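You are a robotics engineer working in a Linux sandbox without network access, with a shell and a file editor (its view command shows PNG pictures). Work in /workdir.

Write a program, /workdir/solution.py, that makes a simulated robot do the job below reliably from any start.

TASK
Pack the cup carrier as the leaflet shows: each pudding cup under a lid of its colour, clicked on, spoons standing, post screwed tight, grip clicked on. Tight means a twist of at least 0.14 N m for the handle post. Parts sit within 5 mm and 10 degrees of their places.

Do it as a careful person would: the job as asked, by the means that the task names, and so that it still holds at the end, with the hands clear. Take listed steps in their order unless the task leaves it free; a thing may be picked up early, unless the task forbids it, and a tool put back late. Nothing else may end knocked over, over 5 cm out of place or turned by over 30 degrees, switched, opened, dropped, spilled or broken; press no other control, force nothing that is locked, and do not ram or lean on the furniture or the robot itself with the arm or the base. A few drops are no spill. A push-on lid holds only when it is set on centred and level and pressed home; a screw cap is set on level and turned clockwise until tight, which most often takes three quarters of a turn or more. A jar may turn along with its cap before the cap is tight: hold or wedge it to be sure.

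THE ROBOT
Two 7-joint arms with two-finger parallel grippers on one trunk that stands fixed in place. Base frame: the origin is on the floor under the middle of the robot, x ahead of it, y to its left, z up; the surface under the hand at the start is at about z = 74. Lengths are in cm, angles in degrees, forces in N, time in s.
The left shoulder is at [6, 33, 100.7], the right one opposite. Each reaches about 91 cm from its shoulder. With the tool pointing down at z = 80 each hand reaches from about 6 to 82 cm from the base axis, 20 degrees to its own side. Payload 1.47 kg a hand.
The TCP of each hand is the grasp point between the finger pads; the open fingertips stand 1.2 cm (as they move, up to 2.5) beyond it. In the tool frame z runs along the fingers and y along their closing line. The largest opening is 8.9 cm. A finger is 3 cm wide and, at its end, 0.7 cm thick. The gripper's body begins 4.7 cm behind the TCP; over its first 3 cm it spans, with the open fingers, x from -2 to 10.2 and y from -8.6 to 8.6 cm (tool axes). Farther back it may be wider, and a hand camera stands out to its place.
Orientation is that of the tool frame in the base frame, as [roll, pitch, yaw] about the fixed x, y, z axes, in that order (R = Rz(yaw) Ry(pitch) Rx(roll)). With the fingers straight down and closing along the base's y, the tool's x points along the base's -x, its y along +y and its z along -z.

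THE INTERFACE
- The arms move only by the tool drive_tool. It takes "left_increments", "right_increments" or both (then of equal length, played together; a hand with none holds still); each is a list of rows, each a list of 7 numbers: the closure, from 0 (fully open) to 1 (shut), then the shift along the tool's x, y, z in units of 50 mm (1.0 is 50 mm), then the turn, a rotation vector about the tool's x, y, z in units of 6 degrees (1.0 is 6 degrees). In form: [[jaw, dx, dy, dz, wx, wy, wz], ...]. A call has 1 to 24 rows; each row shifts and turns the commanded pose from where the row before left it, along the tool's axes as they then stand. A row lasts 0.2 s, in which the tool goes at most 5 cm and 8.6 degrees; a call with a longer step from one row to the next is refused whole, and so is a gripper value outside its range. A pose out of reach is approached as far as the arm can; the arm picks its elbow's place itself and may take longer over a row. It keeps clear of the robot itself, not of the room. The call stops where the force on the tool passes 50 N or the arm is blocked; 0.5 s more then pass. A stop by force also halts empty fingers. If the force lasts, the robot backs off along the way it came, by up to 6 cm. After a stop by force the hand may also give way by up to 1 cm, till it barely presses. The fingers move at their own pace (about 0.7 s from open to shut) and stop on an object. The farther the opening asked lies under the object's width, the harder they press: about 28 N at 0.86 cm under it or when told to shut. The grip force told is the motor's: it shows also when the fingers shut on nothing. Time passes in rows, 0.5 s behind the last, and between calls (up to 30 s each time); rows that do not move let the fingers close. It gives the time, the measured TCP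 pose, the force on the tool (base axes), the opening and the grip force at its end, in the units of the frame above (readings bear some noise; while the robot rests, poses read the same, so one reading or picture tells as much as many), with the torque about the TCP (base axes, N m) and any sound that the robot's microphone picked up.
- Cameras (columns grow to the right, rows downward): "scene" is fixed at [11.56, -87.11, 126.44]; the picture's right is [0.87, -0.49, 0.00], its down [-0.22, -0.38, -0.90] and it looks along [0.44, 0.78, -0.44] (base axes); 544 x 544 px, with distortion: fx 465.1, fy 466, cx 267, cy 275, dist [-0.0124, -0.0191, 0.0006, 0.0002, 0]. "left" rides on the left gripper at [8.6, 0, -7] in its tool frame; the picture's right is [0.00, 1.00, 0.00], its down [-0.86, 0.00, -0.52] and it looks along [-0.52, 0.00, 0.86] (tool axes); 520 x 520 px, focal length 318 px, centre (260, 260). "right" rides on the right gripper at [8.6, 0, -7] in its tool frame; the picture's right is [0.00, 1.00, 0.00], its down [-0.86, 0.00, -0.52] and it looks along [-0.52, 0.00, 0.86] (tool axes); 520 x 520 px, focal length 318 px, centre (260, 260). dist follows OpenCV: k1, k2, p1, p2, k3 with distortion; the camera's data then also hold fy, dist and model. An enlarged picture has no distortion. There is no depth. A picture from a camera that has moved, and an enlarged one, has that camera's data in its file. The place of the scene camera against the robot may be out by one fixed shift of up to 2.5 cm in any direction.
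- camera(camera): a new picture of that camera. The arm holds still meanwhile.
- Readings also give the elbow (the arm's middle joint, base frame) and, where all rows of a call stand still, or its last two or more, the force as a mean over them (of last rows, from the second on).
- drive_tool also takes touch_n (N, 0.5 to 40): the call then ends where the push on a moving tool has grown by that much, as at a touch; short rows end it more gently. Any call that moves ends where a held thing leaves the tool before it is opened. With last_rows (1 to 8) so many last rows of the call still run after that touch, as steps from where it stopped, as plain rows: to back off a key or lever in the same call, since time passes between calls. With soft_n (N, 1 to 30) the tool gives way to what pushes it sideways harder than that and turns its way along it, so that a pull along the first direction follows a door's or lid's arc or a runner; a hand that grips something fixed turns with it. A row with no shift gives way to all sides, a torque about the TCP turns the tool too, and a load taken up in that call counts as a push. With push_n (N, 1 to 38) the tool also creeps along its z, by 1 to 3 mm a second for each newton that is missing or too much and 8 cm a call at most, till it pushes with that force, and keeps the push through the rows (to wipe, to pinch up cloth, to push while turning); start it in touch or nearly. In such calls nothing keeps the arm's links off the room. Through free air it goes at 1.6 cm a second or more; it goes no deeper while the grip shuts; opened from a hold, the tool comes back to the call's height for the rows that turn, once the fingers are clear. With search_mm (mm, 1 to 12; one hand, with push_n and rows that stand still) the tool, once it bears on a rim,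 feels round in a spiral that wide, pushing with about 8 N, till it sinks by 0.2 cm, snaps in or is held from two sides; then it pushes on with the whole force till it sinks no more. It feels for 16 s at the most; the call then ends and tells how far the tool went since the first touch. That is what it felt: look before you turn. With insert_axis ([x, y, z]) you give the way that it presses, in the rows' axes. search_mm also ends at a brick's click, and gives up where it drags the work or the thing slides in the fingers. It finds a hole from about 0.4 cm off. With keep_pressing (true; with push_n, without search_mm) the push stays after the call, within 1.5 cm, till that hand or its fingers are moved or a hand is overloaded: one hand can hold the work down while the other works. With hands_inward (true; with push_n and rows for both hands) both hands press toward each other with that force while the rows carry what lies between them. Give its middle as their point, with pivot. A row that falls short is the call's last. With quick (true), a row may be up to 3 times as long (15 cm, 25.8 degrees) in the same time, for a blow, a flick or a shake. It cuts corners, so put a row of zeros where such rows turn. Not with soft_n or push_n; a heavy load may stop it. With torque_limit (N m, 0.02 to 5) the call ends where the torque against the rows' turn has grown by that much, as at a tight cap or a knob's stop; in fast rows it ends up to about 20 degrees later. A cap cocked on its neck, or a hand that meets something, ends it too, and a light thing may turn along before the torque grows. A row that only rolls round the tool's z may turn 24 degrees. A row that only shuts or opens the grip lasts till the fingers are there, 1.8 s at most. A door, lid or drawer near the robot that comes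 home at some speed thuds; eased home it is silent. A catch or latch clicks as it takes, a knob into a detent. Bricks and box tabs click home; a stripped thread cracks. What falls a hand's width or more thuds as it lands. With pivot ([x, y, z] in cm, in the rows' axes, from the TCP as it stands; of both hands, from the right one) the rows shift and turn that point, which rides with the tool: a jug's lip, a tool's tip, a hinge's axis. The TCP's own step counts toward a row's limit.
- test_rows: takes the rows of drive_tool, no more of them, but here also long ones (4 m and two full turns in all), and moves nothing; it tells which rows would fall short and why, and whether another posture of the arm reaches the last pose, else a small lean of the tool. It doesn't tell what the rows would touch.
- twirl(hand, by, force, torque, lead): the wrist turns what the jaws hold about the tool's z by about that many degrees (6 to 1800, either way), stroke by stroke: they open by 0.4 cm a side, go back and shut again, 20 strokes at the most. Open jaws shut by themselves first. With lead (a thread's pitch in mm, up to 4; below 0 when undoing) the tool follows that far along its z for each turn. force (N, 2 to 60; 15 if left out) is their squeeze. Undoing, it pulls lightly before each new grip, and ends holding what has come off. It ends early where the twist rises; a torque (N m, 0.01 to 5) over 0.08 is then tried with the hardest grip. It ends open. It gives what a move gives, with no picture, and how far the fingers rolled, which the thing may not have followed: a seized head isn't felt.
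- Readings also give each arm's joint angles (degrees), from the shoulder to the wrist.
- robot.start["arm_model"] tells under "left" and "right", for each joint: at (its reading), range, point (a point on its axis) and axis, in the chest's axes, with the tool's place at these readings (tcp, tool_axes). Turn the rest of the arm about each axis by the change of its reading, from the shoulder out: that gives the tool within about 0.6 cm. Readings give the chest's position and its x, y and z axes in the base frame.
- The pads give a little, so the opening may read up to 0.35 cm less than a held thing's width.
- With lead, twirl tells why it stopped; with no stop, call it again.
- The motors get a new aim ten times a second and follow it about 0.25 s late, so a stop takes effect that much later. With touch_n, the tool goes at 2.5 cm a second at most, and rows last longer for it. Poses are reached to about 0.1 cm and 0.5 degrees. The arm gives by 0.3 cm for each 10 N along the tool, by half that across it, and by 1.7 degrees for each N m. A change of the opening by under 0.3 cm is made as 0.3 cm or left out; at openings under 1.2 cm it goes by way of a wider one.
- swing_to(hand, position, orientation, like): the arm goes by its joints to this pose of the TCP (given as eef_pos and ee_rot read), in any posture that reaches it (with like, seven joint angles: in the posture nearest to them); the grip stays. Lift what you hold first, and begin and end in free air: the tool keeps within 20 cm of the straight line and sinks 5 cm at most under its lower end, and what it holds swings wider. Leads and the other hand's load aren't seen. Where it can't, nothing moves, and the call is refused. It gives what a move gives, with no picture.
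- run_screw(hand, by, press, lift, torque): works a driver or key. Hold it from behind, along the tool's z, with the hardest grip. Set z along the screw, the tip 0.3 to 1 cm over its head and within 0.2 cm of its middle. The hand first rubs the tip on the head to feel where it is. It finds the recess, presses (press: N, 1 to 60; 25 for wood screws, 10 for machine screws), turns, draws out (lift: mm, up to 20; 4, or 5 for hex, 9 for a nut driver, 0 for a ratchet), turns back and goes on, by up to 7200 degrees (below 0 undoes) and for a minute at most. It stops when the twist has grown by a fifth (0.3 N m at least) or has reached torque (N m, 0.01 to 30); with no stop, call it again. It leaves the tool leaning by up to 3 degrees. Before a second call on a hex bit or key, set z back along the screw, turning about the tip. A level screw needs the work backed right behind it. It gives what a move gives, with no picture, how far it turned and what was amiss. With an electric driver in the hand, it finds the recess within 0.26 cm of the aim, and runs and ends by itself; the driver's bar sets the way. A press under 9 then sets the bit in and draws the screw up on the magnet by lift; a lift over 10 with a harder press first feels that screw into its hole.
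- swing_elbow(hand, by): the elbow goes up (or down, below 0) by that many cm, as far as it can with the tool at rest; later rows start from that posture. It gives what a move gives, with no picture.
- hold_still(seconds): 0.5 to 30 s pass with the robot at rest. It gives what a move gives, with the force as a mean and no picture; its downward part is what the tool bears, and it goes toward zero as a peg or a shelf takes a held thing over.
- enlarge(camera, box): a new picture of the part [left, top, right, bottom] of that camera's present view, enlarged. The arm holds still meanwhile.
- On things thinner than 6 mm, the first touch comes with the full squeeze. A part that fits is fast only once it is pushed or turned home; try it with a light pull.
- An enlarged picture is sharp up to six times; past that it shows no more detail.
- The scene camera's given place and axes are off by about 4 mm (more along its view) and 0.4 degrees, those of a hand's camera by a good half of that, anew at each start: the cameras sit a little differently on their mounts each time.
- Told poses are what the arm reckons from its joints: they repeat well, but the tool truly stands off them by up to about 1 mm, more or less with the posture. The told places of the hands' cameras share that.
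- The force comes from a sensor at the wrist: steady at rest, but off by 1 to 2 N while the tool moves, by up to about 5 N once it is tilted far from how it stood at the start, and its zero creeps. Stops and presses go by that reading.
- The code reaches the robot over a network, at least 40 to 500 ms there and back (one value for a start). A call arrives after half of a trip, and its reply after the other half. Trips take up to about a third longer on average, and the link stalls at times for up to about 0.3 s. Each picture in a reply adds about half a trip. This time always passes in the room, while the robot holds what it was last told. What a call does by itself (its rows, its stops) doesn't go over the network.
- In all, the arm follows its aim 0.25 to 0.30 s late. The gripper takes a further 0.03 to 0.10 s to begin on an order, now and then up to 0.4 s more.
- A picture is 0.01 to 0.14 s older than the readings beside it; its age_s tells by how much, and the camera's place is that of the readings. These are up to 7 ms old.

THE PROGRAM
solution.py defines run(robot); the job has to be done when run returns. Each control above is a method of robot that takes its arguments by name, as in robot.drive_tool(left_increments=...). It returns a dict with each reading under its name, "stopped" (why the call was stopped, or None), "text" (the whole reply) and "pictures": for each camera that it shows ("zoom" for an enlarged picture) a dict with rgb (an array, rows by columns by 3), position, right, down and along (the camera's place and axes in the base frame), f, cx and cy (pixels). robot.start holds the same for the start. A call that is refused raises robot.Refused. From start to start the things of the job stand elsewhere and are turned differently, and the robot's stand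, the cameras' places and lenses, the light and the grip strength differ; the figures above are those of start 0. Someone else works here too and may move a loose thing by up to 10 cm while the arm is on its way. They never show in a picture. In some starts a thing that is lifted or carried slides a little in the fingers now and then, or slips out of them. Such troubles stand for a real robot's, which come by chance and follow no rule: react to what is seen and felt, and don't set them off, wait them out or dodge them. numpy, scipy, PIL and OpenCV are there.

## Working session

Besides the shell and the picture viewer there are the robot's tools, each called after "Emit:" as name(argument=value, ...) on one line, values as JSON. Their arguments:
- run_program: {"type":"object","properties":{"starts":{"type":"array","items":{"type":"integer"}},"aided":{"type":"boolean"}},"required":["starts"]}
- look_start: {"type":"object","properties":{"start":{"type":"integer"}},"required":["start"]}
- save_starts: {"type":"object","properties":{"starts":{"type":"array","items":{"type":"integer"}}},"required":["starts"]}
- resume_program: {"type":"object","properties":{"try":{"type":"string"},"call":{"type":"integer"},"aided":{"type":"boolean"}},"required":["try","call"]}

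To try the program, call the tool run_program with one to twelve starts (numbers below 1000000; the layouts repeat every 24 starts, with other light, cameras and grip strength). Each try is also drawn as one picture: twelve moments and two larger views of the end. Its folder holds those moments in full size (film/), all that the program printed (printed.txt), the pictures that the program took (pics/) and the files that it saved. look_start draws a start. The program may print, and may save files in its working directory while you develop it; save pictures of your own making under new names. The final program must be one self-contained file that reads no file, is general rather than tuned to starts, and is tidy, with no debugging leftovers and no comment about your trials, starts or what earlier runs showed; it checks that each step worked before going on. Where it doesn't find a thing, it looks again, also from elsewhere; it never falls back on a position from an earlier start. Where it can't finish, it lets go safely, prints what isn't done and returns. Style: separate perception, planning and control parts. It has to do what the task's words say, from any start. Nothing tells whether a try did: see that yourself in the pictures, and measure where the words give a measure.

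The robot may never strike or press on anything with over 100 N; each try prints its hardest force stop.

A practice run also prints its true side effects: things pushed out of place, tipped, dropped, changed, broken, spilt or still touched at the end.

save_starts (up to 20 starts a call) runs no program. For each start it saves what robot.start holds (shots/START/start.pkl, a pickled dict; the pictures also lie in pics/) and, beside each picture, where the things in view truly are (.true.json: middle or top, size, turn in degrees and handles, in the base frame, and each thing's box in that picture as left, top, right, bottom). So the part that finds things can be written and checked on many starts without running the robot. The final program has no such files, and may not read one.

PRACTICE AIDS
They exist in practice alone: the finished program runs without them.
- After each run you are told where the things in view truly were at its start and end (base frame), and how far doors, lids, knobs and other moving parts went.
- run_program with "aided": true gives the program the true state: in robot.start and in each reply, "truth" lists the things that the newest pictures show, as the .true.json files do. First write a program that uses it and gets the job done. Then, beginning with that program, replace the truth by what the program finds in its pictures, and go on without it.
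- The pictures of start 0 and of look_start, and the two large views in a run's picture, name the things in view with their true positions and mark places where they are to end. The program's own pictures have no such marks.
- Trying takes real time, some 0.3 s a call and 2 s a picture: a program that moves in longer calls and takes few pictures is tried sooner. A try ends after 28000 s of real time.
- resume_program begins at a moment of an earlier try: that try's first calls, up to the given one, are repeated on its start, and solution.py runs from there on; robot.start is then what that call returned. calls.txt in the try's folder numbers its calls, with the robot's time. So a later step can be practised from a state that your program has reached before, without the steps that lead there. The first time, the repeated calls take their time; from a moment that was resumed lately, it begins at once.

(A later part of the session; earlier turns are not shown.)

```bash
cd /workdir/dev; wc -l src/*; cat src/61_moves*
```

```text
    14 src/00_head.py
   114 src/10_geometry.py
   116 src/20_robot_model.py
    53 src/30_shapes.py
    56 src/31_things.py
   281 src/40_views.py
    95 src/41_models.py
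   531 src/50_scene.py
   132 src/60_space.py
   332 src/61_moves.py
   152 src/70_hand.py
   451 src/80_task.py
  2327 total
# ======================================================================================
# Planning: grasps and moves
# ======================================================================================

Goal = namedtuple("Goal", "pose seat entry cost")  # a pose for a part; without a seat, a stop on its way
Move = namedtuple("Move", "part hand grasp goal")
Slide = namedtuple("Slide", "part hand tool shift")  # with shut fingers on top of the part


class Grasp(namedtuple("Grasp", "hold width opening cost height")):
    """A way to take a part; hold is the tool's pose in the part's frame."""

    def standoff(self, shape):
        """How far back along the fingers their tips are clear of the part."""
        local = self.hold.inverse()(shape.surface)
        return fingertip(self.opening) - local[np.abs(local[:, 0]) < 2.5, 2].min() + 1.3


def backed(tool, distance):
    return tool.moved(-distance * tool.axis)


def lean_cost(rise):
    """What it costs to work with fingers whose direction has this upward part."""
    lean = np.degrees(np.arccos(np.clip(-rise, -1, 1)))
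    return np.minimum(lean / 25, (lean / 25) ** 2) + lean / 100 + np.where(rise > 0.05, math.inf, 0.0)


def grasps_of(kind, pose, cramped):
    """Every grasp of a part that comes more or less from above; cramped ones leave the fingers hardly any play."""
    grasps = []
    plays = [(0.5, shift, 2.0) for shift in (0.0, 0.3, -0.3)] if cramped else [(1.7, 0.0, 0.0), (0.9, 0.0, 1.0)]
    for pinch in kind.pinches:
        spin = 0.0
        if pinch.sides is ANY_TURN:
            spin = bearing(pose.R.T @ Z) if 10 < pose.tilt < 170 else 0.0 if pose.tilt > 90 else -pose.yaw
        for side, tilt in itertools.product(pinch.sides, range(-180, 180, 6)):
            R = turn((side + spin) * Z) @ turn(tilt * Y) @ POINTING_DOWN
            _, closing, fingers = (pose.R @ R).T
            if fingers[2] > -0.35 or abs(closing[2]) > 0.55:
                continue
            for (depth, offset, cost), (play, shift, tightness) in itertools.product(pinch.bites, plays):
                if abs(offset + shift) <= 1.2:
                    hold = Pose(pinch.height * Z - R @ (offset + shift, 0.0, fingertip(pinch.width) - depth), R)
                    opening = min(MAX_OPENING, max(pinch.width, 1.5) + play)
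                    cost += tightness + 2 * abs(closing[2])
                    grasps.append(Grasp(hold, pinch.width, opening, cost, pinch.height))
    return grasps


def comes_to_rest(scene, kind, pose):
    """The pose that a part takes when it is let go of in this one."""
    if kind is LIDS and 1 <= pose.tilt < 65:
        return upright(flat(pose.p) + scene.board_level * Z)
    return pose


def tilted(pose, tilt):
    """A pose's turn, changed as little as it takes to have this tilt."""
    hinge = unit(cross(Z, pose.axis)) if 1 < pose.tilt < 179 else pose.R[:, 1]
    return turn((tilt - pose.tilt) * hinge) @ pose.R


class MovePlanner:
    """Finds how to get one part to a seat: at once, or by way of stops where it is taken anew."""

    GAIN = 0.25  # a move has to be that much easier to be worth searching on for

    def __init__(self, scene, hands, part, shunned, seats=(), without=(), cramped=False):
        self.scene, self.hands, self.part, self.shunned = scene, hands, part, shunned
        self.seats, self.cramped = seats, cramped
        self.obstacles = Obstacles(scene, part, *without)
        self.costs, self.outlooks = {}, {}

    def station_cost(self, hand, grasp, pose, lift):
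        """What it costs to close or open the fingers on the part in this pose, and to lift or lower it there."""
        tool = pose @ grasp.hold
        key = (hand, grasp.opening, lift, *np.round(tool.p, 1), *np.round(tool.R[:, ::2].ravel(), 2))
        if key not in self.costs:
            self.costs[key] = self.assess(hand, grasp, tool, lift)
        return self.costs[key]

    def assess(self, hand, grasp, tool, lift):
        arm, obstacles, shape = hand.arm, self.obstacles, self.part.shape
        least = 0.02 if self.cramped else 0.18
        if obstacles.room(tool, grasp.width) < least or arm.strain(tool) == math.inf:
            return math.inf
        standoff = grasp.standoff(shape)
        clear, lifted = backed(tool, standoff), tool.moved(lift * Z)
        cost = max(arm.strain(pose) for pose in (tool, clear, lifted))
        if cost == math.inf:
            return cost
        surface = grasp.hold.inverse()(shape.surface)
        room = box_distance(surface, *hand_boxes(grasp.opening)).min() + 0.5
        if room < 0.7 or box_distance(surface, *hand_boxes(grasp.width)).min() < -0.1:
            return math.inf
        for pose, opening in ((tool, grasp.opening), (backed(tool, standoff / 2), grasp.opening),
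                              (clear, grasp.opening), (tool.moved(lift / 2 * Z), grasp.width), (lifted, grasp.width)):
            room = min(room, obstacles.room(pose, opening))
            if room < least:
                return math.inf
        return cost + (6 if self.cramped else 2) * max(0.0, 0.9 - room) + 2.5 * count_failures(self.shunned, hand, tool)

    def estimator(self, goals):
        """A function that tells for a grasp the least that each of these goals can cost."""
        ups = np.array([goal.pose.R[2] for goal in goals])
        heights = np.array([goal.pose.p[2] for goal in goals]) - self.scene.board_level
        costs = np.array([goal.cost for goal in goals])

        def estimates(grasp):
            lowest = heights + (ups @ grasp.hold(padded_hand(round(grasp.width, 1))[1]).T).min(1)
            return np.where(lowest > 0.04, costs + lean_cost(ups @ grasp.hold.axis), math.inf)

        return estimates

    def best_goal(self, hand, grasp, goals, estimates, limit, leads_on=lambda goal: True):
        """The goal that costs least with this grasp, if less than the limit, and that cost."""
        best = None
        for i in np.argsort(estimates, kind="stable"):
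            if estimates[i] >= limit - self.GAIN * bool(best):
                break
            goal = goals[i]
            if goal.seat and self.part.kind is POSTS and angle_between(grasp.hold.axis, -Z) > 3:
                continue
            cost = estimates[i] + self.station_cost(hand, grasp, goal.pose, goal.entry + 1.5)
            if cost < limit and leads_on(goal):
                best, limit = goal, cost
        return best, limit

    def best_move(self, pose, goals, limit, leads_on=lambda goal: True):
        """The easiest move from a pose to one of the goals, or None."""
        if not goals:
            return None
        best, lift, estimates = None, self.part.kind.entry + 1.5, self.estimator(goals)
        options = [(grasp.cost + lean_cost(pose.R[2] @ grasp.hold.axis), grasp)
                   for grasp in grasps_of(self.part.kind, pose, self.cramped)]
        options = [(cost + estimates(grasp).min(), cost, grasp) for cost, grasp in options if cost < limit]
        for least, cost, grasp in sorted(options, key=lambda option: option[0]):
            if least >= limit:
                break
            for rank, hand in enumerate(self.hands):
                picking = cost + 0.2 * rank + self.station_cost(hand, grasp, pose, lift)
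                if picking + least - cost < limit:
                    goal, placing = self.best_goal(hand, grasp, goals, estimates(grasp), limit - picking, leads_on)
                    if goal:
                        best, limit = Move(self.part, hand, grasp, goal), picking + placing - self.GAIN
        return best

    def seat_goals(self):
        """The poses in which the part would fill a seat that is free."""
        scene, part = self.scene, self.part
        return [Goal(scene.seat_pose(seat) @ upright((0, 0, 0), yaw), seat, part.kind.entry, 0.0)
                for seat in self.seats if seat.takes(part) and not scene.is_blocked(scene.seat_pose(seat), part)
                for yaw in part.kind.turns]

    def free_spots(self, radius, count=10):
        """Places on the board with room around them, and what each costs."""
        scene = self.scene
        xs, ys = (np.arange(scene.board_low[i] + radius, scene.board_high[i] - radius, 1.5) for i in (0, 1))
        spots = scene.board(np.array([(x, y, 0.0) for x in xs for y in ys]))
        tall = self.obstacles.points[self.obstacles.points[:, 2] > scene.board_level + 0.3]
        room = cKDTree(tall[:, :2]).query(spots[:, :2])[0] - radius
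        costs = 0.25 * np.maximum(0, 5 - room) + np.abs(spots[:, 1]) / 80
        costs += 0.1 * np.maximum(0, scene.board(scene.board_low)[0] + 8 - spots[:, 0])
        chosen = []
        for i in np.argsort(costs):
            if room[i] > 1.0 and len(chosen) < count and all(np.linalg.norm(spots[i] - p) > 6 for p, _ in chosen):
                chosen.append((spots[i], costs[i]))
        return chosen

    def standing_stops(self):
        scene, part = self.scene, self.part
        if part.kind is not SPOONS:
            return [Goal(upright(spot, yaw), None, 0.0, cost)
                    for spot, cost in self.free_spots(2.8) for yaw in range(0, 360, 30)]
        holders = scene.rack + [scene.seat_pose(seat) for seat in scene.undone() if seat.takes(part) and self.seats]
        return [Goal(upright(holder.p, yaw), None, part.kind.entry, 0.0)
                for holder in holders if not scene.is_blocked(holder, part) for yaw in range(0, 360, 30)]

    def lying_stops(self, pose):
        """Stops on the board at which the part lies, or from which it tips over the right way up."""
        kind, shape, stops = self.part.kind, self.part.shape, []
        rests = [(tilted(pose, Pose(R=kind.rests[0]).tilt), rise) for rise in (0.0, 0.7, 1.4)]
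        if kind is LIDS:
            rests = [(tilted(pose, min(pose.tilt, 62)), rise) for rise in ((0, 2, 4.5) if pose.tilt > 65 else (0,))]
        if pose.tilt > 150:
            rests.append((tilted(pose, 180), 0.0))
        for (spot, cost), (rest, rise), yaw in itertools.product(self.free_spots(shape.radius), rests,
                                                                 range(0, 360, 30)):
            stop = Pose((0, 0, 0), turn(yaw * Z) @ rest)
            stop = stop.moved(spot - flat(stop(shape.middle)) + (rise - shape.lowest(stop)) * Z)
            stops.append(Goal(stop, None, 0.0, cost + 0.5 + rise))
        return stops

    def plan(self, pose, stops, limit):
        """The first move of a way to a seat with so many stops, or None."""
        if stops == 0:
            return self.best_move(pose, self.seat_goals(), limit)
        goals = self.standing_stops()
        if pose.tilt > 10 and (stops > 1 or self.part.kind is LIDS):
            goals += self.lying_stops(pose)
        budget = iter(range(12))

        def leads_on(goal):
            key = (stops, limit, *np.round(goal.pose.p), *np.round(goal.pose.axis, 1), round(goal.pose.yaw))
            if key not in self.outlooks and next(budget, None) is not None:
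                rest = comes_to_rest(self.scene, self.part.kind, goal.pose)
                self.outlooks[key] = self.plan(rest, stops - 1, limit) is not None
            return self.outlooks.get(key, False)

        return self.best_move(pose, goals, limit, leads_on)

    def way_out(self, pose, keep_off=None):
        """The easiest move from a pose to any stop, well away from a point if one is given; or None."""
        goals = self.standing_stops()
        if pose.tilt > 10 or self.part.kind is SPOONS:
            goals += self.lying_stops(pose)
        goals = [goal for goal in goals if keep_off is None or np.linalg.norm(flat(goal.pose.p - keep_off)) > 14]
        return self.best_move(pose, goals, 25.0)


EFFORTS = ((0, 2.5), (0, 5.0), (1, 5.0), (0, 9.0), (1, 9.0), (2, 9.0), (0, 14.0), (1, 14.0), (2, 14.0))  # stops, cost
MOST_STOPS = 5  # for one part


def plan_to_seat(scene, hands, parts, seats, shunned, efforts):
    """The first move of the easiest way for one of these parts to one of these seats, or None."""
    planners = [MovePlanner(scene, hands, part, shunned, seats) for part in parts
                if any(seat.takes(part) for seat in seats)]
    for (stops, limit), planner in itertools.product(efforts, planners):
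        made = planner.part.stops
        if made + stops <= MOST_STOPS:
            move = planner.plan(planner.part.pose, stops, limit if stops else limit + 1.5 * made)
            if move:
                return move
    return None


def plan_slide(planner):
    """How to slide a part to where it can be taken, or None."""
    scene, part, obstacles = planner.scene, planner.part, planner.obstacles
    surface = part.pose(part.shape.surface)
    spot = part.pose(SPOON_BOWL * Z) if part.kind is SPOONS else part.middle
    top = flat(spot) + surface[np.linalg.norm((surface - spot)[:, :2], axis=1) < 1.2, 2].max() * Z
    floor = scene.floor(spot)
    if floor is None or surface[:, 2].min() > floor + 0.4 or part.standing and part.kind is not LIDS:
        return None
    tall = cKDTree(obstacles.points[obstacles.points[:, 2] > floor + 0.3])
    least = min(0.3, tall.query(surface)[0].min() - 0.05)
    shifts = [length * toward(direction) for length in (3, 6) for direction in range(0, 360, 30)]
    shifts = [shift for shift in shifts if scene.floor(spot + shift) == floor and scene.is_on_table(spot + 1.5 * shift)
              and all(tall.query(surface + t * shift)[0].min() > least for t in np.linspace(0.1, 1, 10))]
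    for shift in sorted(shifts, key=lambda shift: -np.minimum(tall.query(surface + shift)[0], 6).mean())[:6]:
        press = plan_press(planner.hands, obstacles, top + 0.3 * unit(shift), shift)
        if press and not count_failures(planner.shunned, *press) and planner.way_out(part.pose.moved(shift)):
            return Slide(part, *press, shift)
    return None


def plan_clearing(scene, hands, part, shunned, cramped):
    """A move that takes away one of the neighbours that keep a part from being taken, or None."""
    def is_free_without(others):
        planner = MovePlanner(scene, hands, part, shunned, (), others, cramped)
        return bool(planner.way_out(part.pose) or not cramped and plan_slide(planner))

    footprint = cKDTree(part.pose(part.shape.surface)[:, :2])
    gaps = {other: footprint.query(other.pose(other.shape.surface)[:, :2])[0].min() for other in scene.parts
            if other is not part and (other.colour or not other.seat)}
    blockers = sorted((other for other in gaps if gaps[other] < 10), key=gaps.get, reverse=True)
    if not blockers or not is_free_without(blockers):
        return None
    for other in list(blockers):
        if len(blockers) > 1 and is_free_without([blocker for blocker in blockers if blocker is not other]):
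            blockers.remove(other)
    for blocker in blockers[::-1]:
        move = MovePlanner(scene, hands, blocker, shunned).way_out(blocker.pose, part.middle)
        if move:
            part.is_hemmed_in = True
            return move
    return None


def plan_rescue(scene, hands, part, shunned):
    """A move or slide that gets a part out of an awkward place or makes room for that, or None."""
    planner = MovePlanner(scene, hands, part, shunned)
    return (planner.way_out(part.pose) or plan_slide(planner)
            or plan_clearing(scene, hands, part, shunned, False)
            or MovePlanner(scene, hands, part, shunned, cramped=True).way_out(part.pose)
            or plan_clearing(scene, hands, part, shunned, True))


def plan_move(scene, hands, shunned):
    """The next move for the first step that is not done, or None; what has fallen on the carrier goes first."""
    seats = [seat for seat in scene.undone() if seat.kind is scene.undone()[0].kind]
    parts = scene.strays() or [part for part in scene.loose() if any(seat.takes(part) for seat in seats)]
    parts.sort(key=lambda part: (not part.standing, part.middle[1]))
    move = None
    if seats[0].kind is SPOONS:
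        move = plan_to_seat(scene, hands, [part for part in parts if part.standing], seats[:1], shunned, EFFORTS[:3])
    move = move or plan_to_seat(scene, hands, parts, seats, shunned, EFFORTS[:4] if scene.strays() else EFFORTS)
    for part in parts:
        if part.stops < MOST_STOPS:
            move = move or plan_rescue(scene, hands, part, shunned)
    return move


def plan_put_down(scene, hand, shunned):
    """A goal on the board at which a hand can be rid of its load, or None."""
    part, held, grasp = hand.load
    planner = MovePlanner(scene, [hand], part, shunned)
    goals = [] if part.kind is SPOONS else planner.standing_stops()
    goals += [goal._replace(cost=goal.cost + 3) for goal in planner.lying_stops(hand.pose @ held)]
    goals += [Goal(upright(spot, yaw), None, 0.0, cost + 12) for spot, cost in planner.free_spots(6.0)
              for yaw in range(0, 360, 30)]
    goals = [goal._replace(pose=goal.pose.moved(rise * Z), cost=goal.cost + 3 * rise)
             for goal in goals for rise in (0.0, 0.4, 1.0)]
    grasp = grasp._replace(hold=held.inverse())
    return planner.best_goal(hand, grasp, goals, planner.estimator(goals)(grasp), 50.0)[0] if goals else None


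def plan_press(hands, obstacles, point, shift=0 * X):
    """A hand and a tool pose in which its shut fingers stand on a point and can go on by a shift, or None."""
    options = []
    for (rank, hand), heading, lean in itertools.product(enumerate(hands), ANY_TURN, (0, -8, -16, -28)):
        tool = backed(tool_pose(point, heading, lean * Y), fingertip(0.0))
        way = [tool.moved(step) for step in (3 * Z, 0 * Z, shift / 2, shift)]
        strain = max(hand.arm.strain(pose) for pose in way)
        if strain < math.inf:
            room = min(obstacles.room(pose, 0.0) for pose in way)
            if room > 0.1:
                options.append((strain + 0.7 * rank - lean / 6 + 2 * max(0.0, 0.7 - room), hand, tool))
    return min(options, key=lambda option: option[0])[1:] if options else None
```

```bash
cd /workdir/dev; cat src/70_hand* src/80_task*
```

```text
# ======================================================================================
# Control: one hand
# ======================================================================================

SQUEEZE = 0.9  # how far under a part's width the fingers are told to close


class Trouble(Exception):
    """A step did not go as planned."""


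class NoWay(Trouble):
    """A hand cannot get to a pose."""


def thinned(start, poses, step):
    """As few of these poses as rows of this length allow."""
    kept = []
    for pose, after in zip(poses, poses[1:] + [None]):
        if after is None or np.greater((kept or [start])[-1].apart(after), (step, 8.2)).any():
            kept.append(pose)
    return kept


class Hand:
    """An arm with its gripper and camera."""

    def __init__(self, robot, side):
        self.robot, self.side = robot, side
        self.arm = Arm(side, robot.start)
        self.read(robot.start)
        self.camera = Camera(robot.start["pictures"][side], self.pose)
        self.asked_opening, self.load = MAX_OPENING, None

    def read(self, reply):
        angles = reply[self.side + "_ee_rot"]
        self.pose = Pose(reply[self.side + "_eef_pos"], Rotation.from_euler("xyz", angles, degrees=True).as_matrix())
        self.opening = reply[self.side + "_grip_width"]
        self.force = np.array(reply[self.side + "_contact_force"])
        self.joints = reply[self.side + "_joint angles"]
        self.roll = self.arm.roll_sign * self.joints[6]
        self.stopped, self.text = reply.get("stopped"), reply.get("text", "")

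    @property
    def twist(self):
        """How far the arm has drifted from the posture that the plans count on."""
        return max(abs(self.joints[2]), abs(self.roll - self.arm.posture(self.pose).roll))

    def look(self):
        """A view of the hand's camera, without its load."""
        view = self.look_at_load()
        if self.load:
            view.hide(self.load.part.shape, self.pose @ self.load.pose)
        return view

    def look_at_load(self):
        picture = self.robot.camera(camera=self.side)["pictures"][self.side]
        return View(picture, self.camera, self.pose, round(self.opening, 1))

    def rows(self, poses, openings):
        changes = [before.inverse() @ pose for before, pose in zip([self.pose] + poses, poses)]
        return np.array([[1 - opening / MAX_OPENING, *change.p / 5, *turn_of(change.R) / 6]
                         for change, opening in zip(changes, openings)])

    def can_follow(self, poses):
        """Whether the arm would reach all these poses in turn, from its present posture."""
        poses = poses[::-math.ceil(len(poses) / 24)][::-1]
        rows = self.rows(poses, [self.asked_opening] * len(poses))
        return "fall short" not in self.robot.test_rows(**{self.side + "_increments": rows.tolist()})["text"]

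    def drive(self, poses, openings=None, **options):
        """Runs one row for each pose, up to a stop."""
        openings = openings or [self.asked_opening] * len(poses)
        self.asked_opening = openings[-1]
        for rows in np.array_split(self.rows(poses, openings), math.ceil(len(poses) / 24)):
            self.read(self.robot.drive_tool(**{self.side + "_increments": rows.tolist()}, **options))
            self.check_load()
            if "out of reach" in self.text and self.pose.apart(poses[-1])[0] > 0.5:
                raise NoWay(f"the {self.side} arm fell short")
            if self.stopped:
                if not options:
                    raise Trouble(f"the {self.side} arm was stopped")
                return

    def check_load(self):
        if self.load and ("left the tool" in self.text or self.opening < self.load.grasp.width - 0.65):
            part, self.load = self.load.part, None
            raise Trouble(f"the {part} slipped from the fingers")

    def follow(self, legs, opening):
        """Goes along the legs of a route; the fingers take their new opening once the first is behind."""
        poses, openings = [], []
        for i, leg in enumerate(legs):
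            leg = thinned((poses or [self.pose])[-1], leg, 4.5 if i == 1 else 3.0)
            leg += leg[-1:] * (i < len(legs) - 1)
            poses += leg
            openings += [self.asked_opening if i == 0 and len(legs) > 1 else opening] * len(leg)
        self.drive(poses, openings)

    def untwist(self):
        """Gives the arm the posture that the plans count on; the hand has to be in free air."""
        angles = Rotation.from_matrix(self.pose.R).as_euler("xyz", degrees=True)
        with suppress(self.robot.Refused):
            self.read(self.robot.swing_to(hand=self.side, position=self.pose.p.tolist(), orientation=angles.tolist(),
                                          like=[float(angle) for angle in self.arm.joints(self.pose)]))
        self.check_load()

    def move_to(self, goal, tolerance=0.3):
        """Goes straight to a pose, and again if the arm stays behind."""
        for _ in range(3):
            self.drive(thinned(self.pose, self.arm.sweep(self.pose, goal, roll=self.roll), 2.0))
            miss = goal.p - self.pose.p
            if max(np.linalg.norm(flat(miss)), abs(miss[2]) / 3) < tolerance and self.pose.apart(goal)[1] < 0.7:
                return

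    def feel_to(self, goal, force=3.0, step=0.3):
        """Goes slowly to a pose or a touch; gives how far from the pose it ended."""
        way = unit(goal.p - self.pose.p)
        count = math.ceil(self.pose.apart(goal)[0] / step)
        self.drive([goal.moved(-way * step * k) if k < count - 1 else self.pose.moved(way * 0.1)
                    for k in range(count - 1, -1, -1)] + [goal] * (count == 1), touch_n=force)
        return (goal.p - self.pose.p) @ way

    def set_opening(self, opening):
        self.drive([self.pose], [opening])

    def grip(self, width):
        """Closes the fingers on something of this width; tells whether it is there."""
        self.set_opening(max(0.0, width - SQUEEZE))
        return abs(self.opening - width) < 0.45

    def release(self):
        load, self.load = self.load, None
        load.part.pose = self.pose @ load.pose
        self.set_opening(load.grasp.opening)

    def push_down(self, force):
        """Pushes down by as far as the arm gives under this force, and eases off; tells whether something clicked."""
        way = -Z - 0.24 * toward(self.arm.azimuth(self.pose))
        depths = np.arange(0.2, 0.064 * force + 0.5, 0.2)
        self.drive([self.pose.moved(way * depth) for depth in depths], touch_n=force)
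        clicked = "snap" in self.text
        if self.force[2] > 4:
            self.drive([self.pose.moved(-way * 0.055 * self.force[2])])
        return clicked or "snap" in self.text

    def twirl(self, angle, torque):
        """Screws in what the fingers hold and ends open; tells whether the twist reached the torque."""
        self.load = None
        self.read(self.robot.twirl(hand=self.side, by=angle, force=25, torque=torque, lead=1.0))
        self.asked_opening = min(MAX_OPENING, self.opening)
        return "rose to the torque" in self.text
# ======================================================================================
# Control: the job
# ======================================================================================

TABLE_GUESS = 74.0
TIGHTENING_TORQUE = 0.2  # N m; the job asks for 0.14
MOST_TWIST = 40.0  # of an arm, before it is set right
MOST_TROUBLES = 10  # in a row, without a seat being filled
MOST_MOVES = 100


class GiveUp(Exception):
    """The job cannot be finished."""


class Packer:
    def __init__(self, robot):
        self.hands = [Hand(robot, "left"), Hand(robot, "right")]  # the one at work comes first
        self.left, self.right = self.hands
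        self.scene = Scene(upright((60.0, -8.0, TABLE_GUESS + BOARD_THICKNESS)))
        self.shunned = []  # hands and tool poses that have failed

    # ---------------------------------------------------------------- moving about

    def route(self, hand, goal, opening):
        load = hand.load
        return plan_route(hand.arm, Obstacles(self.scene, load and load.part), hand.pose, hand.roll, goal,
                          load.grasp.width if load else opening, load)

    def untwist(self, hand):
        """Lifts a hand into free air and sets its arm right there."""
        (x, y, z), side = hand.pose.p, hand.arm.sign
        height = self.scene.board_level + 22 + (hand.load.part.shape.height if hand.load else 0.0)
        goal = tool_pose((np.clip(x, 42, self.scene.board.p[0]), side * max(side * y, 10), max(z, height)),
                         heading_and_lean(hand.pose)[0])
        if hand.arm.strain(goal) > 0.4:
            goal = tool_pose(goal.p, hand.arm.azimuth(goal))
        legs = self.route(hand, hand.arm.pulled_in(goal), hand.asked_opening)
        if legs:
            with suppress(NoWay):
                hand.follow(legs, hand.asked_opening)
        if hand.pose.p[2] > height - 2 and hand.pose.p[0] < self.scene.board.p[0] + 4:
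            hand.untwist()

    def travel(self, hand, goal, opening=None, then=()):
        """Takes a hand to a pose from which it can go on to some others, after the other hand has made way."""
        if hand is not self.hands[0]:
            self.park(self.hands[0])
            self.hands.reverse()
        opening = hand.asked_opening if hand.load or opening is None else opening
        twisted = hand.twist > MOST_TWIST and not hand.load and hand.pose.apart(goal)[0] > 9
        for untwist in (True,) if twisted else (False, True):
            if untwist:
                self.untwist(hand)
            legs = self.route(hand, goal, opening)
            if legs and hand.can_follow(sum(legs, []) + list(then)):
                return hand.follow(legs, opening)
        self.shunned.append((hand, then[0] if then else goal))
        raise NoWay(f"there is no way there for the {hand.side} hand")

    def park(self, hand):
        self.travel(hand, tool_pose((38.0, 45.0 * hand.arm.sign, self.scene.table_level + 30), 0.0))

    def look_down(self, hand, spot):
        """A view straight down on a spot, from well above everything."""
        tool = hand.camera.aimed(flat(spot) + self.scene.board_level * Z, 0.0, -31.0, 42.0, -0.1)
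        with suppress(NoWay):
            self.travel(hand, hand.arm.pulled_in(tool), MAX_OPENING)
        return hand.look()

    def look_at(self, point, sides, elevation, distance=20.0, hands=None):
        """A view of a point from about one of these sides."""
        directions = [toward(side) + math.tan(math.radians(elevation)) * Z for side in sides]
        for _ in range(3):
            found = plan_viewpoint(hands or self.hands, Obstacles(self.scene), point, directions, distance,
                                   self.shunned)
            if found:
                with suppress(NoWay):
                    self.travel(*found, MAX_OPENING)
                    return found[0].look()
        return self.look_down(self.nearer_hand(point), point)

    def nearer_hand(self, point):
        return self.left if point[1] > 0 else self.right

    # ---------------------------------------------------------------- getting to know the table

    def search_carrier(self, hand, spots):
        for spot in spots:
            pose = find_carrier(self.scene, [self.look_down(hand, np.array(spot))])
            if pose:
                return pose
        raise GiveUp("the carrier is nowhere to be seen")

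    def feel_carrier_height(self, hand):
        """Sets the height of carrier and board by touching the rim of a ring."""
        rim = self.scene.carrier((RINGS[4][0] - 2.5, 0.0, RING_TOP))
        tool = backed(tool_pose(rim, self.scene.carrier.yaw), fingertip(0.0))
        self.travel(hand, tool.moved(4 * Z), 0.0)
        touched = hand.feel_to(tool.moved(-1.6 * Z), 2.5, 0.25) > 0.15
        rise = hand.pose.p[2] - tool.p[2]
        hand.move_to(tool.moved(5 * Z))
        if touched:
            self.scene.carrier = self.scene.board = self.scene.carrier.moved(rise * Z)
        return touched

    def overview(self, hand, rows=(3.0, -13.0), columns=(6.0, 22.0, 39.0)):
        """Views from above of this hand's side of the board."""
        spots = [self.scene.board((x, hand.arm.sign * y, 0.0))
                 for i, x in enumerate(rows) for y in columns[::-1 if i % 2 else 1]]
        return [self.look_down(hand, spot) for spot in spots if spot[1] * hand.arm.sign > -14]

    def get_bearings(self):
        """Finds the carrier, learns the cameras on it, and takes in the board, the leaflet and the parts."""
        scene = self.scene
        spots = [(x, y, 0.0) for x in (60, 48, 70) for y in (-8, -26, 10)]
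        for first in range(3):
            scene.carrier = scene.board = self.search_carrier(self.right, spots[first:] + spots[:first])
            if self.feel_carrier_height(self.right):
                break
        else:
            raise GiveUp("the carrier could not be felt where it was seen")
        views, slanted = [], []
        for hand in (self.right, self.left):
            ahead = bearing(scene.carrier.p - hand.arm.shoulder)
            slanted += [self.look_at(scene.carrier.p, [ahead + twist], 62, 29, [hand]) for twist in (-115, 0, 115)]
            views += self.overview(hand)
        for _ in range(2):
            scene.carrier = scene.board = calibrate(slanted + views, scene.carrier)
        find_board(scene, views)
        self.read_leaflet(views)
        self.survey(views)
        scene.rack = [upright(spoon.pose.p) for spoon in scene.loose(SPOONS) if spoon.standing]
        scene.holders = scene.rack + [upright(post.pose.p) for post in scene.loose(POSTS) if post.standing]

    def read_leaflet(self, views):
        scene = self.scene
        for y in (-15.0, 0.0, -28.0, 12.0):
            scene.leaflet = find_leaflet(scene, views)
            pattern = scene.leaflet and read_pattern(scene, views)
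            if pattern and all(pattern.count(colour) == 2 for colour in FLAVOURS):
                scene.seats = seats_for(pattern)
                return
            views = views + [self.look_down(self.right, scene.board((8.0, y, 0.0)))]
        raise GiveUp("the leaflet could not be read")

    def views_of_carrier(self):
        middle = self.scene.carrier.p + 3 * Z
        ahead = bearing(middle - self.hands[0].arm.shoulder)
        return [self.look_at(middle, [ahead + twist], 68, 30) for twist in (-90, 90)]

    def survey(self, views=None):
        """Brings the scene up to date; takes closer looks at doubtful parts and wider ones for missing parts."""
        scene = self.scene
        if views is None:
            views = sum((self.overview(hand) for hand in list(self.hands)), [])
            self.locate_carrier(views)
        known = list(scene.parts)
        update_parts(scene, views)
        if not scene.is_complete():
            views += self.views_of_carrier()
            update_parts(scene, views)
        if not scene.is_complete():
            views += sum((self.overview(hand, (14.0, -20.0), (4.0, 30.0, 52.0)) for hand in list(self.hands)), [])
            update_parts(scene, views)
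        for part in [part for part in scene.parts if part not in known and is_doubtful(scene, part)]:
            ahead = bearing(part.middle - self.nearer_hand(part.middle).arm.shoulder)
            close = [self.look_at(part.middle, [ahead + twist], 64) for twist in (-100, 100)]
            find_again(scene, part, close + views)

    def locate_carrier(self, views):
        """Brings the carrier's pose up to date; tells whether it was about where it had been."""
        scene, hand = self.scene, self.hands[0]
        pose = track_carrier(scene, views, hand.load and hand.load.part)
        if pose is None:
            spots = [scene.carrier.p + shift for shift in (0, -8 * X, 10 * Y, -10 * Y, 6 * X)]
            pose = self.search_carrier(hand, spots)
        moved = pose.apart(scene.carrier)[0] > 1.0
        scene.move_carrier(pose)
        return not moved

    def face_label(self, cup):
        """Looks at a standing cup from where an edge of its label seems to be, until one is seen squarely."""
        for sides in ((1, -1), (1, -1), (1,), (-1,)):
            if not cup.label_read:
                sides = [cup.pose.yaw + 180 + side * (LABEL_HALF_WIDTH - 10) for side in sides]
                view = self.look_at(cup.middle, sides, 42)
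                if not track(self.scene, cup, [view]):
                    raise Trouble(f"the {cup} is not where it was")
                read_label(self.scene, cup, [view])
        cup.label_read = True

    # ---------------------------------------------------------------- moving a part

    def pick(self, move):
        """Takes hold of a part and lifts it; tells whether it was where the move was planned for."""
        part, hand, grasp, _ = move
        planned, standoff, lift = part.pose, grasp.standoff(part.shape), (part.kind.entry + 1.5) * Z
        tool = planned @ grasp.hold
        self.travel(hand, backed(tool, standoff), grasp.opening, [tool, tool.moved(lift)])
        if not track(self.scene, part, [hand.look()]):
            self.scene.forget(part)
            raise Trouble(f"the {part} is not where it was")
        if np.greater(part.pose.apart(planned), (0.7, 8.0)).any():
            return False
        tool = part.pose @ grasp.hold
        hand.move_to(backed(tool, standoff - 0.6), 0.1)
        reached = hand.feel_to(tool, 4.0, 0.5) < 0.4
        if reached and hand.stopped:
            hand.drive([backed(hand.pose, 0.15)])
        if not (reached and hand.grip(grasp.width)):
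            self.shunned.append((hand, tool))
            hand.set_opening(grasp.opening)
            hand.move_to(backed(tool, standoff))
            self.scene.forget(part)
            raise Trouble(f"the fingers did not get round the {part}")
        self.scene.unseat(part)
        hand.load = Load(part, grasp.hold.inverse().moved(hand.pose.inverse()(tool.p) * (1, 0, 1)), grasp)
        hand.move_to(hand.pose.moved(lift), 0.5)
        return True

    def sight(self, hand, goal):
        """Sees the load and its seat in one picture; gives the pose for the part as it is now known."""
        scene, part = self.scene, hand.load.part
        for _ in range(3):
            pose = goal.pose if not goal.seat else self.goal_in_seat(goal)
            above = (pose @ hand.load.pose.inverse()).moved((goal.entry + 1.5) * Z)
            mark = pose(lathe((min(part.shape.radius, 2.6), goal.entry), (0.8, goal.entry), sides=12))
            self.travel(hand, plan_sighting(hand, Obstacles(scene, part), above, mark) or above)
            view = hand.look_at_load()
            held = locate_load(hand.load, view)
            if held is None:
                raise Trouble(f"the {part} has shifted in the fingers")
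            hand.load = hand.load._replace(pose=held)
            view.hide(part.shape, hand.pose @ held)
            if not goal.seat:
                return pose
            if self.locate_carrier([view]):
                base = goal.seat.base and goal.seat.base.part
                if base and not track(scene, base, [view], part):
                    raise Trouble(f"the {base} is not in its seat")
                return self.goal_in_seat(goal)
        raise Trouble("the carrier does not stay in its place")

    def goal_in_seat(self, goal):
        seat = self.scene.seat_pose(goal.seat)
        yaw = min(goal.seat.kind.turns, key=lambda yaw: abs(wrap(seat.yaw + yaw - goal.pose.yaw)))
        return seat @ upright((0, 0, 0), yaw)

    def lower(self, hand, goal):
        """Brings the load to its goal and lowers it until it bears."""
        part, hover = hand.load.part, (goal.entry + 1.5) * Z
        leeway = {"post": 0.9, "grip": 0.5}.get(part.kind.name, 0.45) if goal.seat or goal.entry else 1.2
        for nudge in (0.0 * X, 0.0 * X, 0.2 * X, -0.2 * X, 0.2 * Y, -0.2 * Y):
            tool = (self.sight(hand, goal) @ hand.load.pose.inverse()).moved(nudge)
            self.travel(hand, tool.moved(hover), then=[tool])
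            hand.move_to(tool.moved((goal.entry + 0.5) * Z), 0.05)
            hand.feel_to(tool.moved(-0.7 * Z))
            if hand.pose.p[2] - tool.p[2] < leeway:
                return
            hand.move_to(tool.moved(hover))
        self.shunned.append((hand, tool))
        raise Trouble(f"the {part} does not go down into its place")

    def let_go(self, hand, goal):
        """Opens the fingers; gives a pose in which they are clear of the part."""
        part, _, grasp = hand.load
        hand.release()
        if goal.pose.tilt < 1:
            foot = goal.pose.p if part.kind is SPOONS else flat(part.pose.p) + goal.pose.p[2] * Z
            part.pose = upright(foot, part.pose.yaw)
        part.pose = comes_to_rest(self.scene, part.kind, part.pose)
        part.standing = part.pose.tilt < 1
        part.stops, part.is_hemmed_in = part.stops + (not goal.seat), False
        return backed(hand.pose, grasp.standoff(part.shape))

    def put_aside(self, hand):
        """Sets the load down wherever there is room, by touch alone."""
        part, held, _ = hand.load
        goal = plan_put_down(self.scene, hand, self.shunned)
        if goal is None:
            raise GiveUp(f"there is no room to put the {part} down")
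        tool = goal.pose @ held.inverse()
        self.travel(hand, tool.moved(6 * Z), then=[tool])
        hand.feel_to(tool.moved(-0.7 * Z))
        hand.move_to(self.let_go(hand, goal))
        self.scene.forget(part)

    def slide(self, part, hand, tool, shift):
        """Slides a part along under the shut fingers, and finds it anew."""
        self.travel(hand, tool.moved(3 * Z), 0.0, [tool, tool.moved(shift)])
        self.shunned.append((hand, tool))
        self.scene.forget(part)
        hand.move_to(tool.moved(Z), 0.1)
        if hand.feel_to(tool.moved(-0.7 * Z)) < 1.3:
            start = hand.pose.moved(-0.15 * Z)
            hand.drive([start.moved(t * shift) for t in np.linspace(0, 1, 15)], touch_n=15.0)
        hand.move_to(hand.pose.moved(3 * Z))
        self.survey()

    def carry_out(self, move):
        part, hand, grasp, goal = move
        if not self.pick(move):
            return
        self.lower(hand, goal)
        seat = goal.seat
        clicked = bool(seat and seat.base) and hand.push_down(22.0)
        clear = self.let_go(hand, goal)
        fast = True
        if part.kind is SPOONS and part.standing:
            fast = self.square_up(hand, part, grasp)
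        if part.kind is POSTS and seat:
            fast = self.tighten(hand, grasp)
        hand.move_to(clear)
        view = hand.look()
        if seat:
            self.scene.fill(seat, part)
            seat.tries += 1
        if not track(self.scene, part, [view]):
            self.scene.forget(part)
            raise Trouble(f"the {part} did not stay where it was put")
        if part.kind is CUPS and part.standing:
            part.label_votes, part.label_read = 0.1 * part.label_votes, False
            read_label(self.scene, part, [view])
        if seat:
            try:
                fast = fast and self.finish(part, clicked)
            except Trouble:
                self.scene.unseat(part)
                raise
            if not fast:
                self.scene.unseat(part)
            elif part.kind is LIDS:
                self.scene.join(part)

    # ---------------------------------------------------------------- making a part fast

    def square_up(self, hand, spoon, grasp):
        """Turns a spoon's bowl square by pinching it flat; tells whether it is known to be square."""
        if grasp.height != SPOON_NECK:
            return grasp.height == SPOON_BOWL
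        hand.move_to(hand.pose.moved(2 * Z))
        hand.set_opening(0.0)
        hand.set_opening(grasp.opening)
        spoon.pose = upright(spoon.pose.p, (hand.pose @ grasp.hold.inverse()).yaw)
        return True

    def tighten(self, hand, grasp):
        """Screws the post in until a second turn, too, meets the torque."""
        tight = any(hand.twirl(720, TIGHTENING_TORQUE) for _ in range(4)) and hand.twirl(60, TIGHTENING_TORQUE)
        hand.set_opening(grasp.opening)
        return tight

    def press_home(self, part):
        """Presses on a lid or the grip with shut fingers, unless it sits cocked; tells whether it is home."""
        found = plan_press(self.hands, Obstacles(self.scene, part), part.pose(part.shape.height * Z))
        if not found:
            return False
        hand, tool = found
        self.travel(hand, tool.moved(2.5 * Z), 0.0, [tool])
        hand.feel_to(tool.moved(-0.8 * Z))
        height = hand.pose.p[2] - tool.p[2]
        home = -0.5 < height < 0.6 and (hand.push_down(37.0) or height < 0.05)
        hand.move_to(tool.moved(3 * Z))
        return home

    def finish(self, part, clicked):
        """Does and checks what a part needs once it is in its seat; tells whether it sits as it should."""
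        seat = part.seat
        if seat.base and not clicked and not self.press_home(part):
            return False
        if part.kind is CUPS:
            self.face_label(part)
        wanted = self.scene.seat_pose(seat)
        turned = min(abs(wrap(part.pose.yaw - wanted.yaw - yaw)) for yaw in part.kind.turns)
        if part.kind.turns is not ANY_TURN and turned > 4 + 1.5 * seat.tries and seat.tries < 4:
            return False
        return clicked or np.linalg.norm(flat(part.pose.p - wanted.p)) < 0.5

    # ---------------------------------------------------------------- the whole

    def next_move(self):
        for cup in self.scene.loose(CUPS):
            if cup.standing:
                self.face_label(cup)
        move = plan_move(self.scene, self.hands, self.shunned)
        if move is None:
            raise Trouble(f"no way is seen to bring the next {self.scene.undone()[0].kind.name} to its seat")
        return move

    def recover(self):
        hand = self.hands[0]
        if hand.load:
            self.put_aside(hand)
        self.survey()

    def pack(self):
        self.get_bearings()
        scene = self.scene
        troubles, upset, fewest = 0, False, len(scene.undone())
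        for _ in range(MOST_MOVES):
            try:
                if upset:
                    self.recover()
                upset = False
                if not scene.undone():
                    self.check_carrier()
                    return
                move = self.next_move()
                if isinstance(move, Slide):
                    self.slide(*move)
                else:
                    self.carry_out(move)
                if len(scene.undone()) < fewest:
                    troubles, fewest = 0, len(scene.undone())
            except Trouble as trouble:
                print(f"Looking again: {trouble}.")
                troubles, upset = troubles + 1, True
                if troubles > MOST_TROUBLES:
                    break
        raise GiveUp("too much went wrong")

    def check_carrier(self):
        """A last look at the packed carrier from two sides."""
        views = self.views_of_carrier()
        self.locate_carrier(views)
        drop_missing(self.scene, views)
        if self.scene.undone():
            raise Trouble("a part has left its seat")

    def withdraw(self):
        """Lets go of any load where it is safe and takes the hand away from the work."""
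        hand = self.hands[0]
        for step in (self.put_aside, self.put_aside, self.park):
            try:
                if hand.load or step == self.park:
                    step(hand)
            except (Trouble, GiveUp) as trouble:
                print(f"While withdrawing: {trouble}.")


def run(robot):
    packer = Packer(robot)
    try:
        packer.pack()
    except (GiveUp, Trouble, robot.Refused) as reason:
        left = "; ".join(map(str, packer.scene.undone())) if packer.scene.seats else "all of it"
        print(f"Stopped: {reason}. Not done: {left}.")
    else:
        print("The carrier is packed.")
    packer.withdraw()
```

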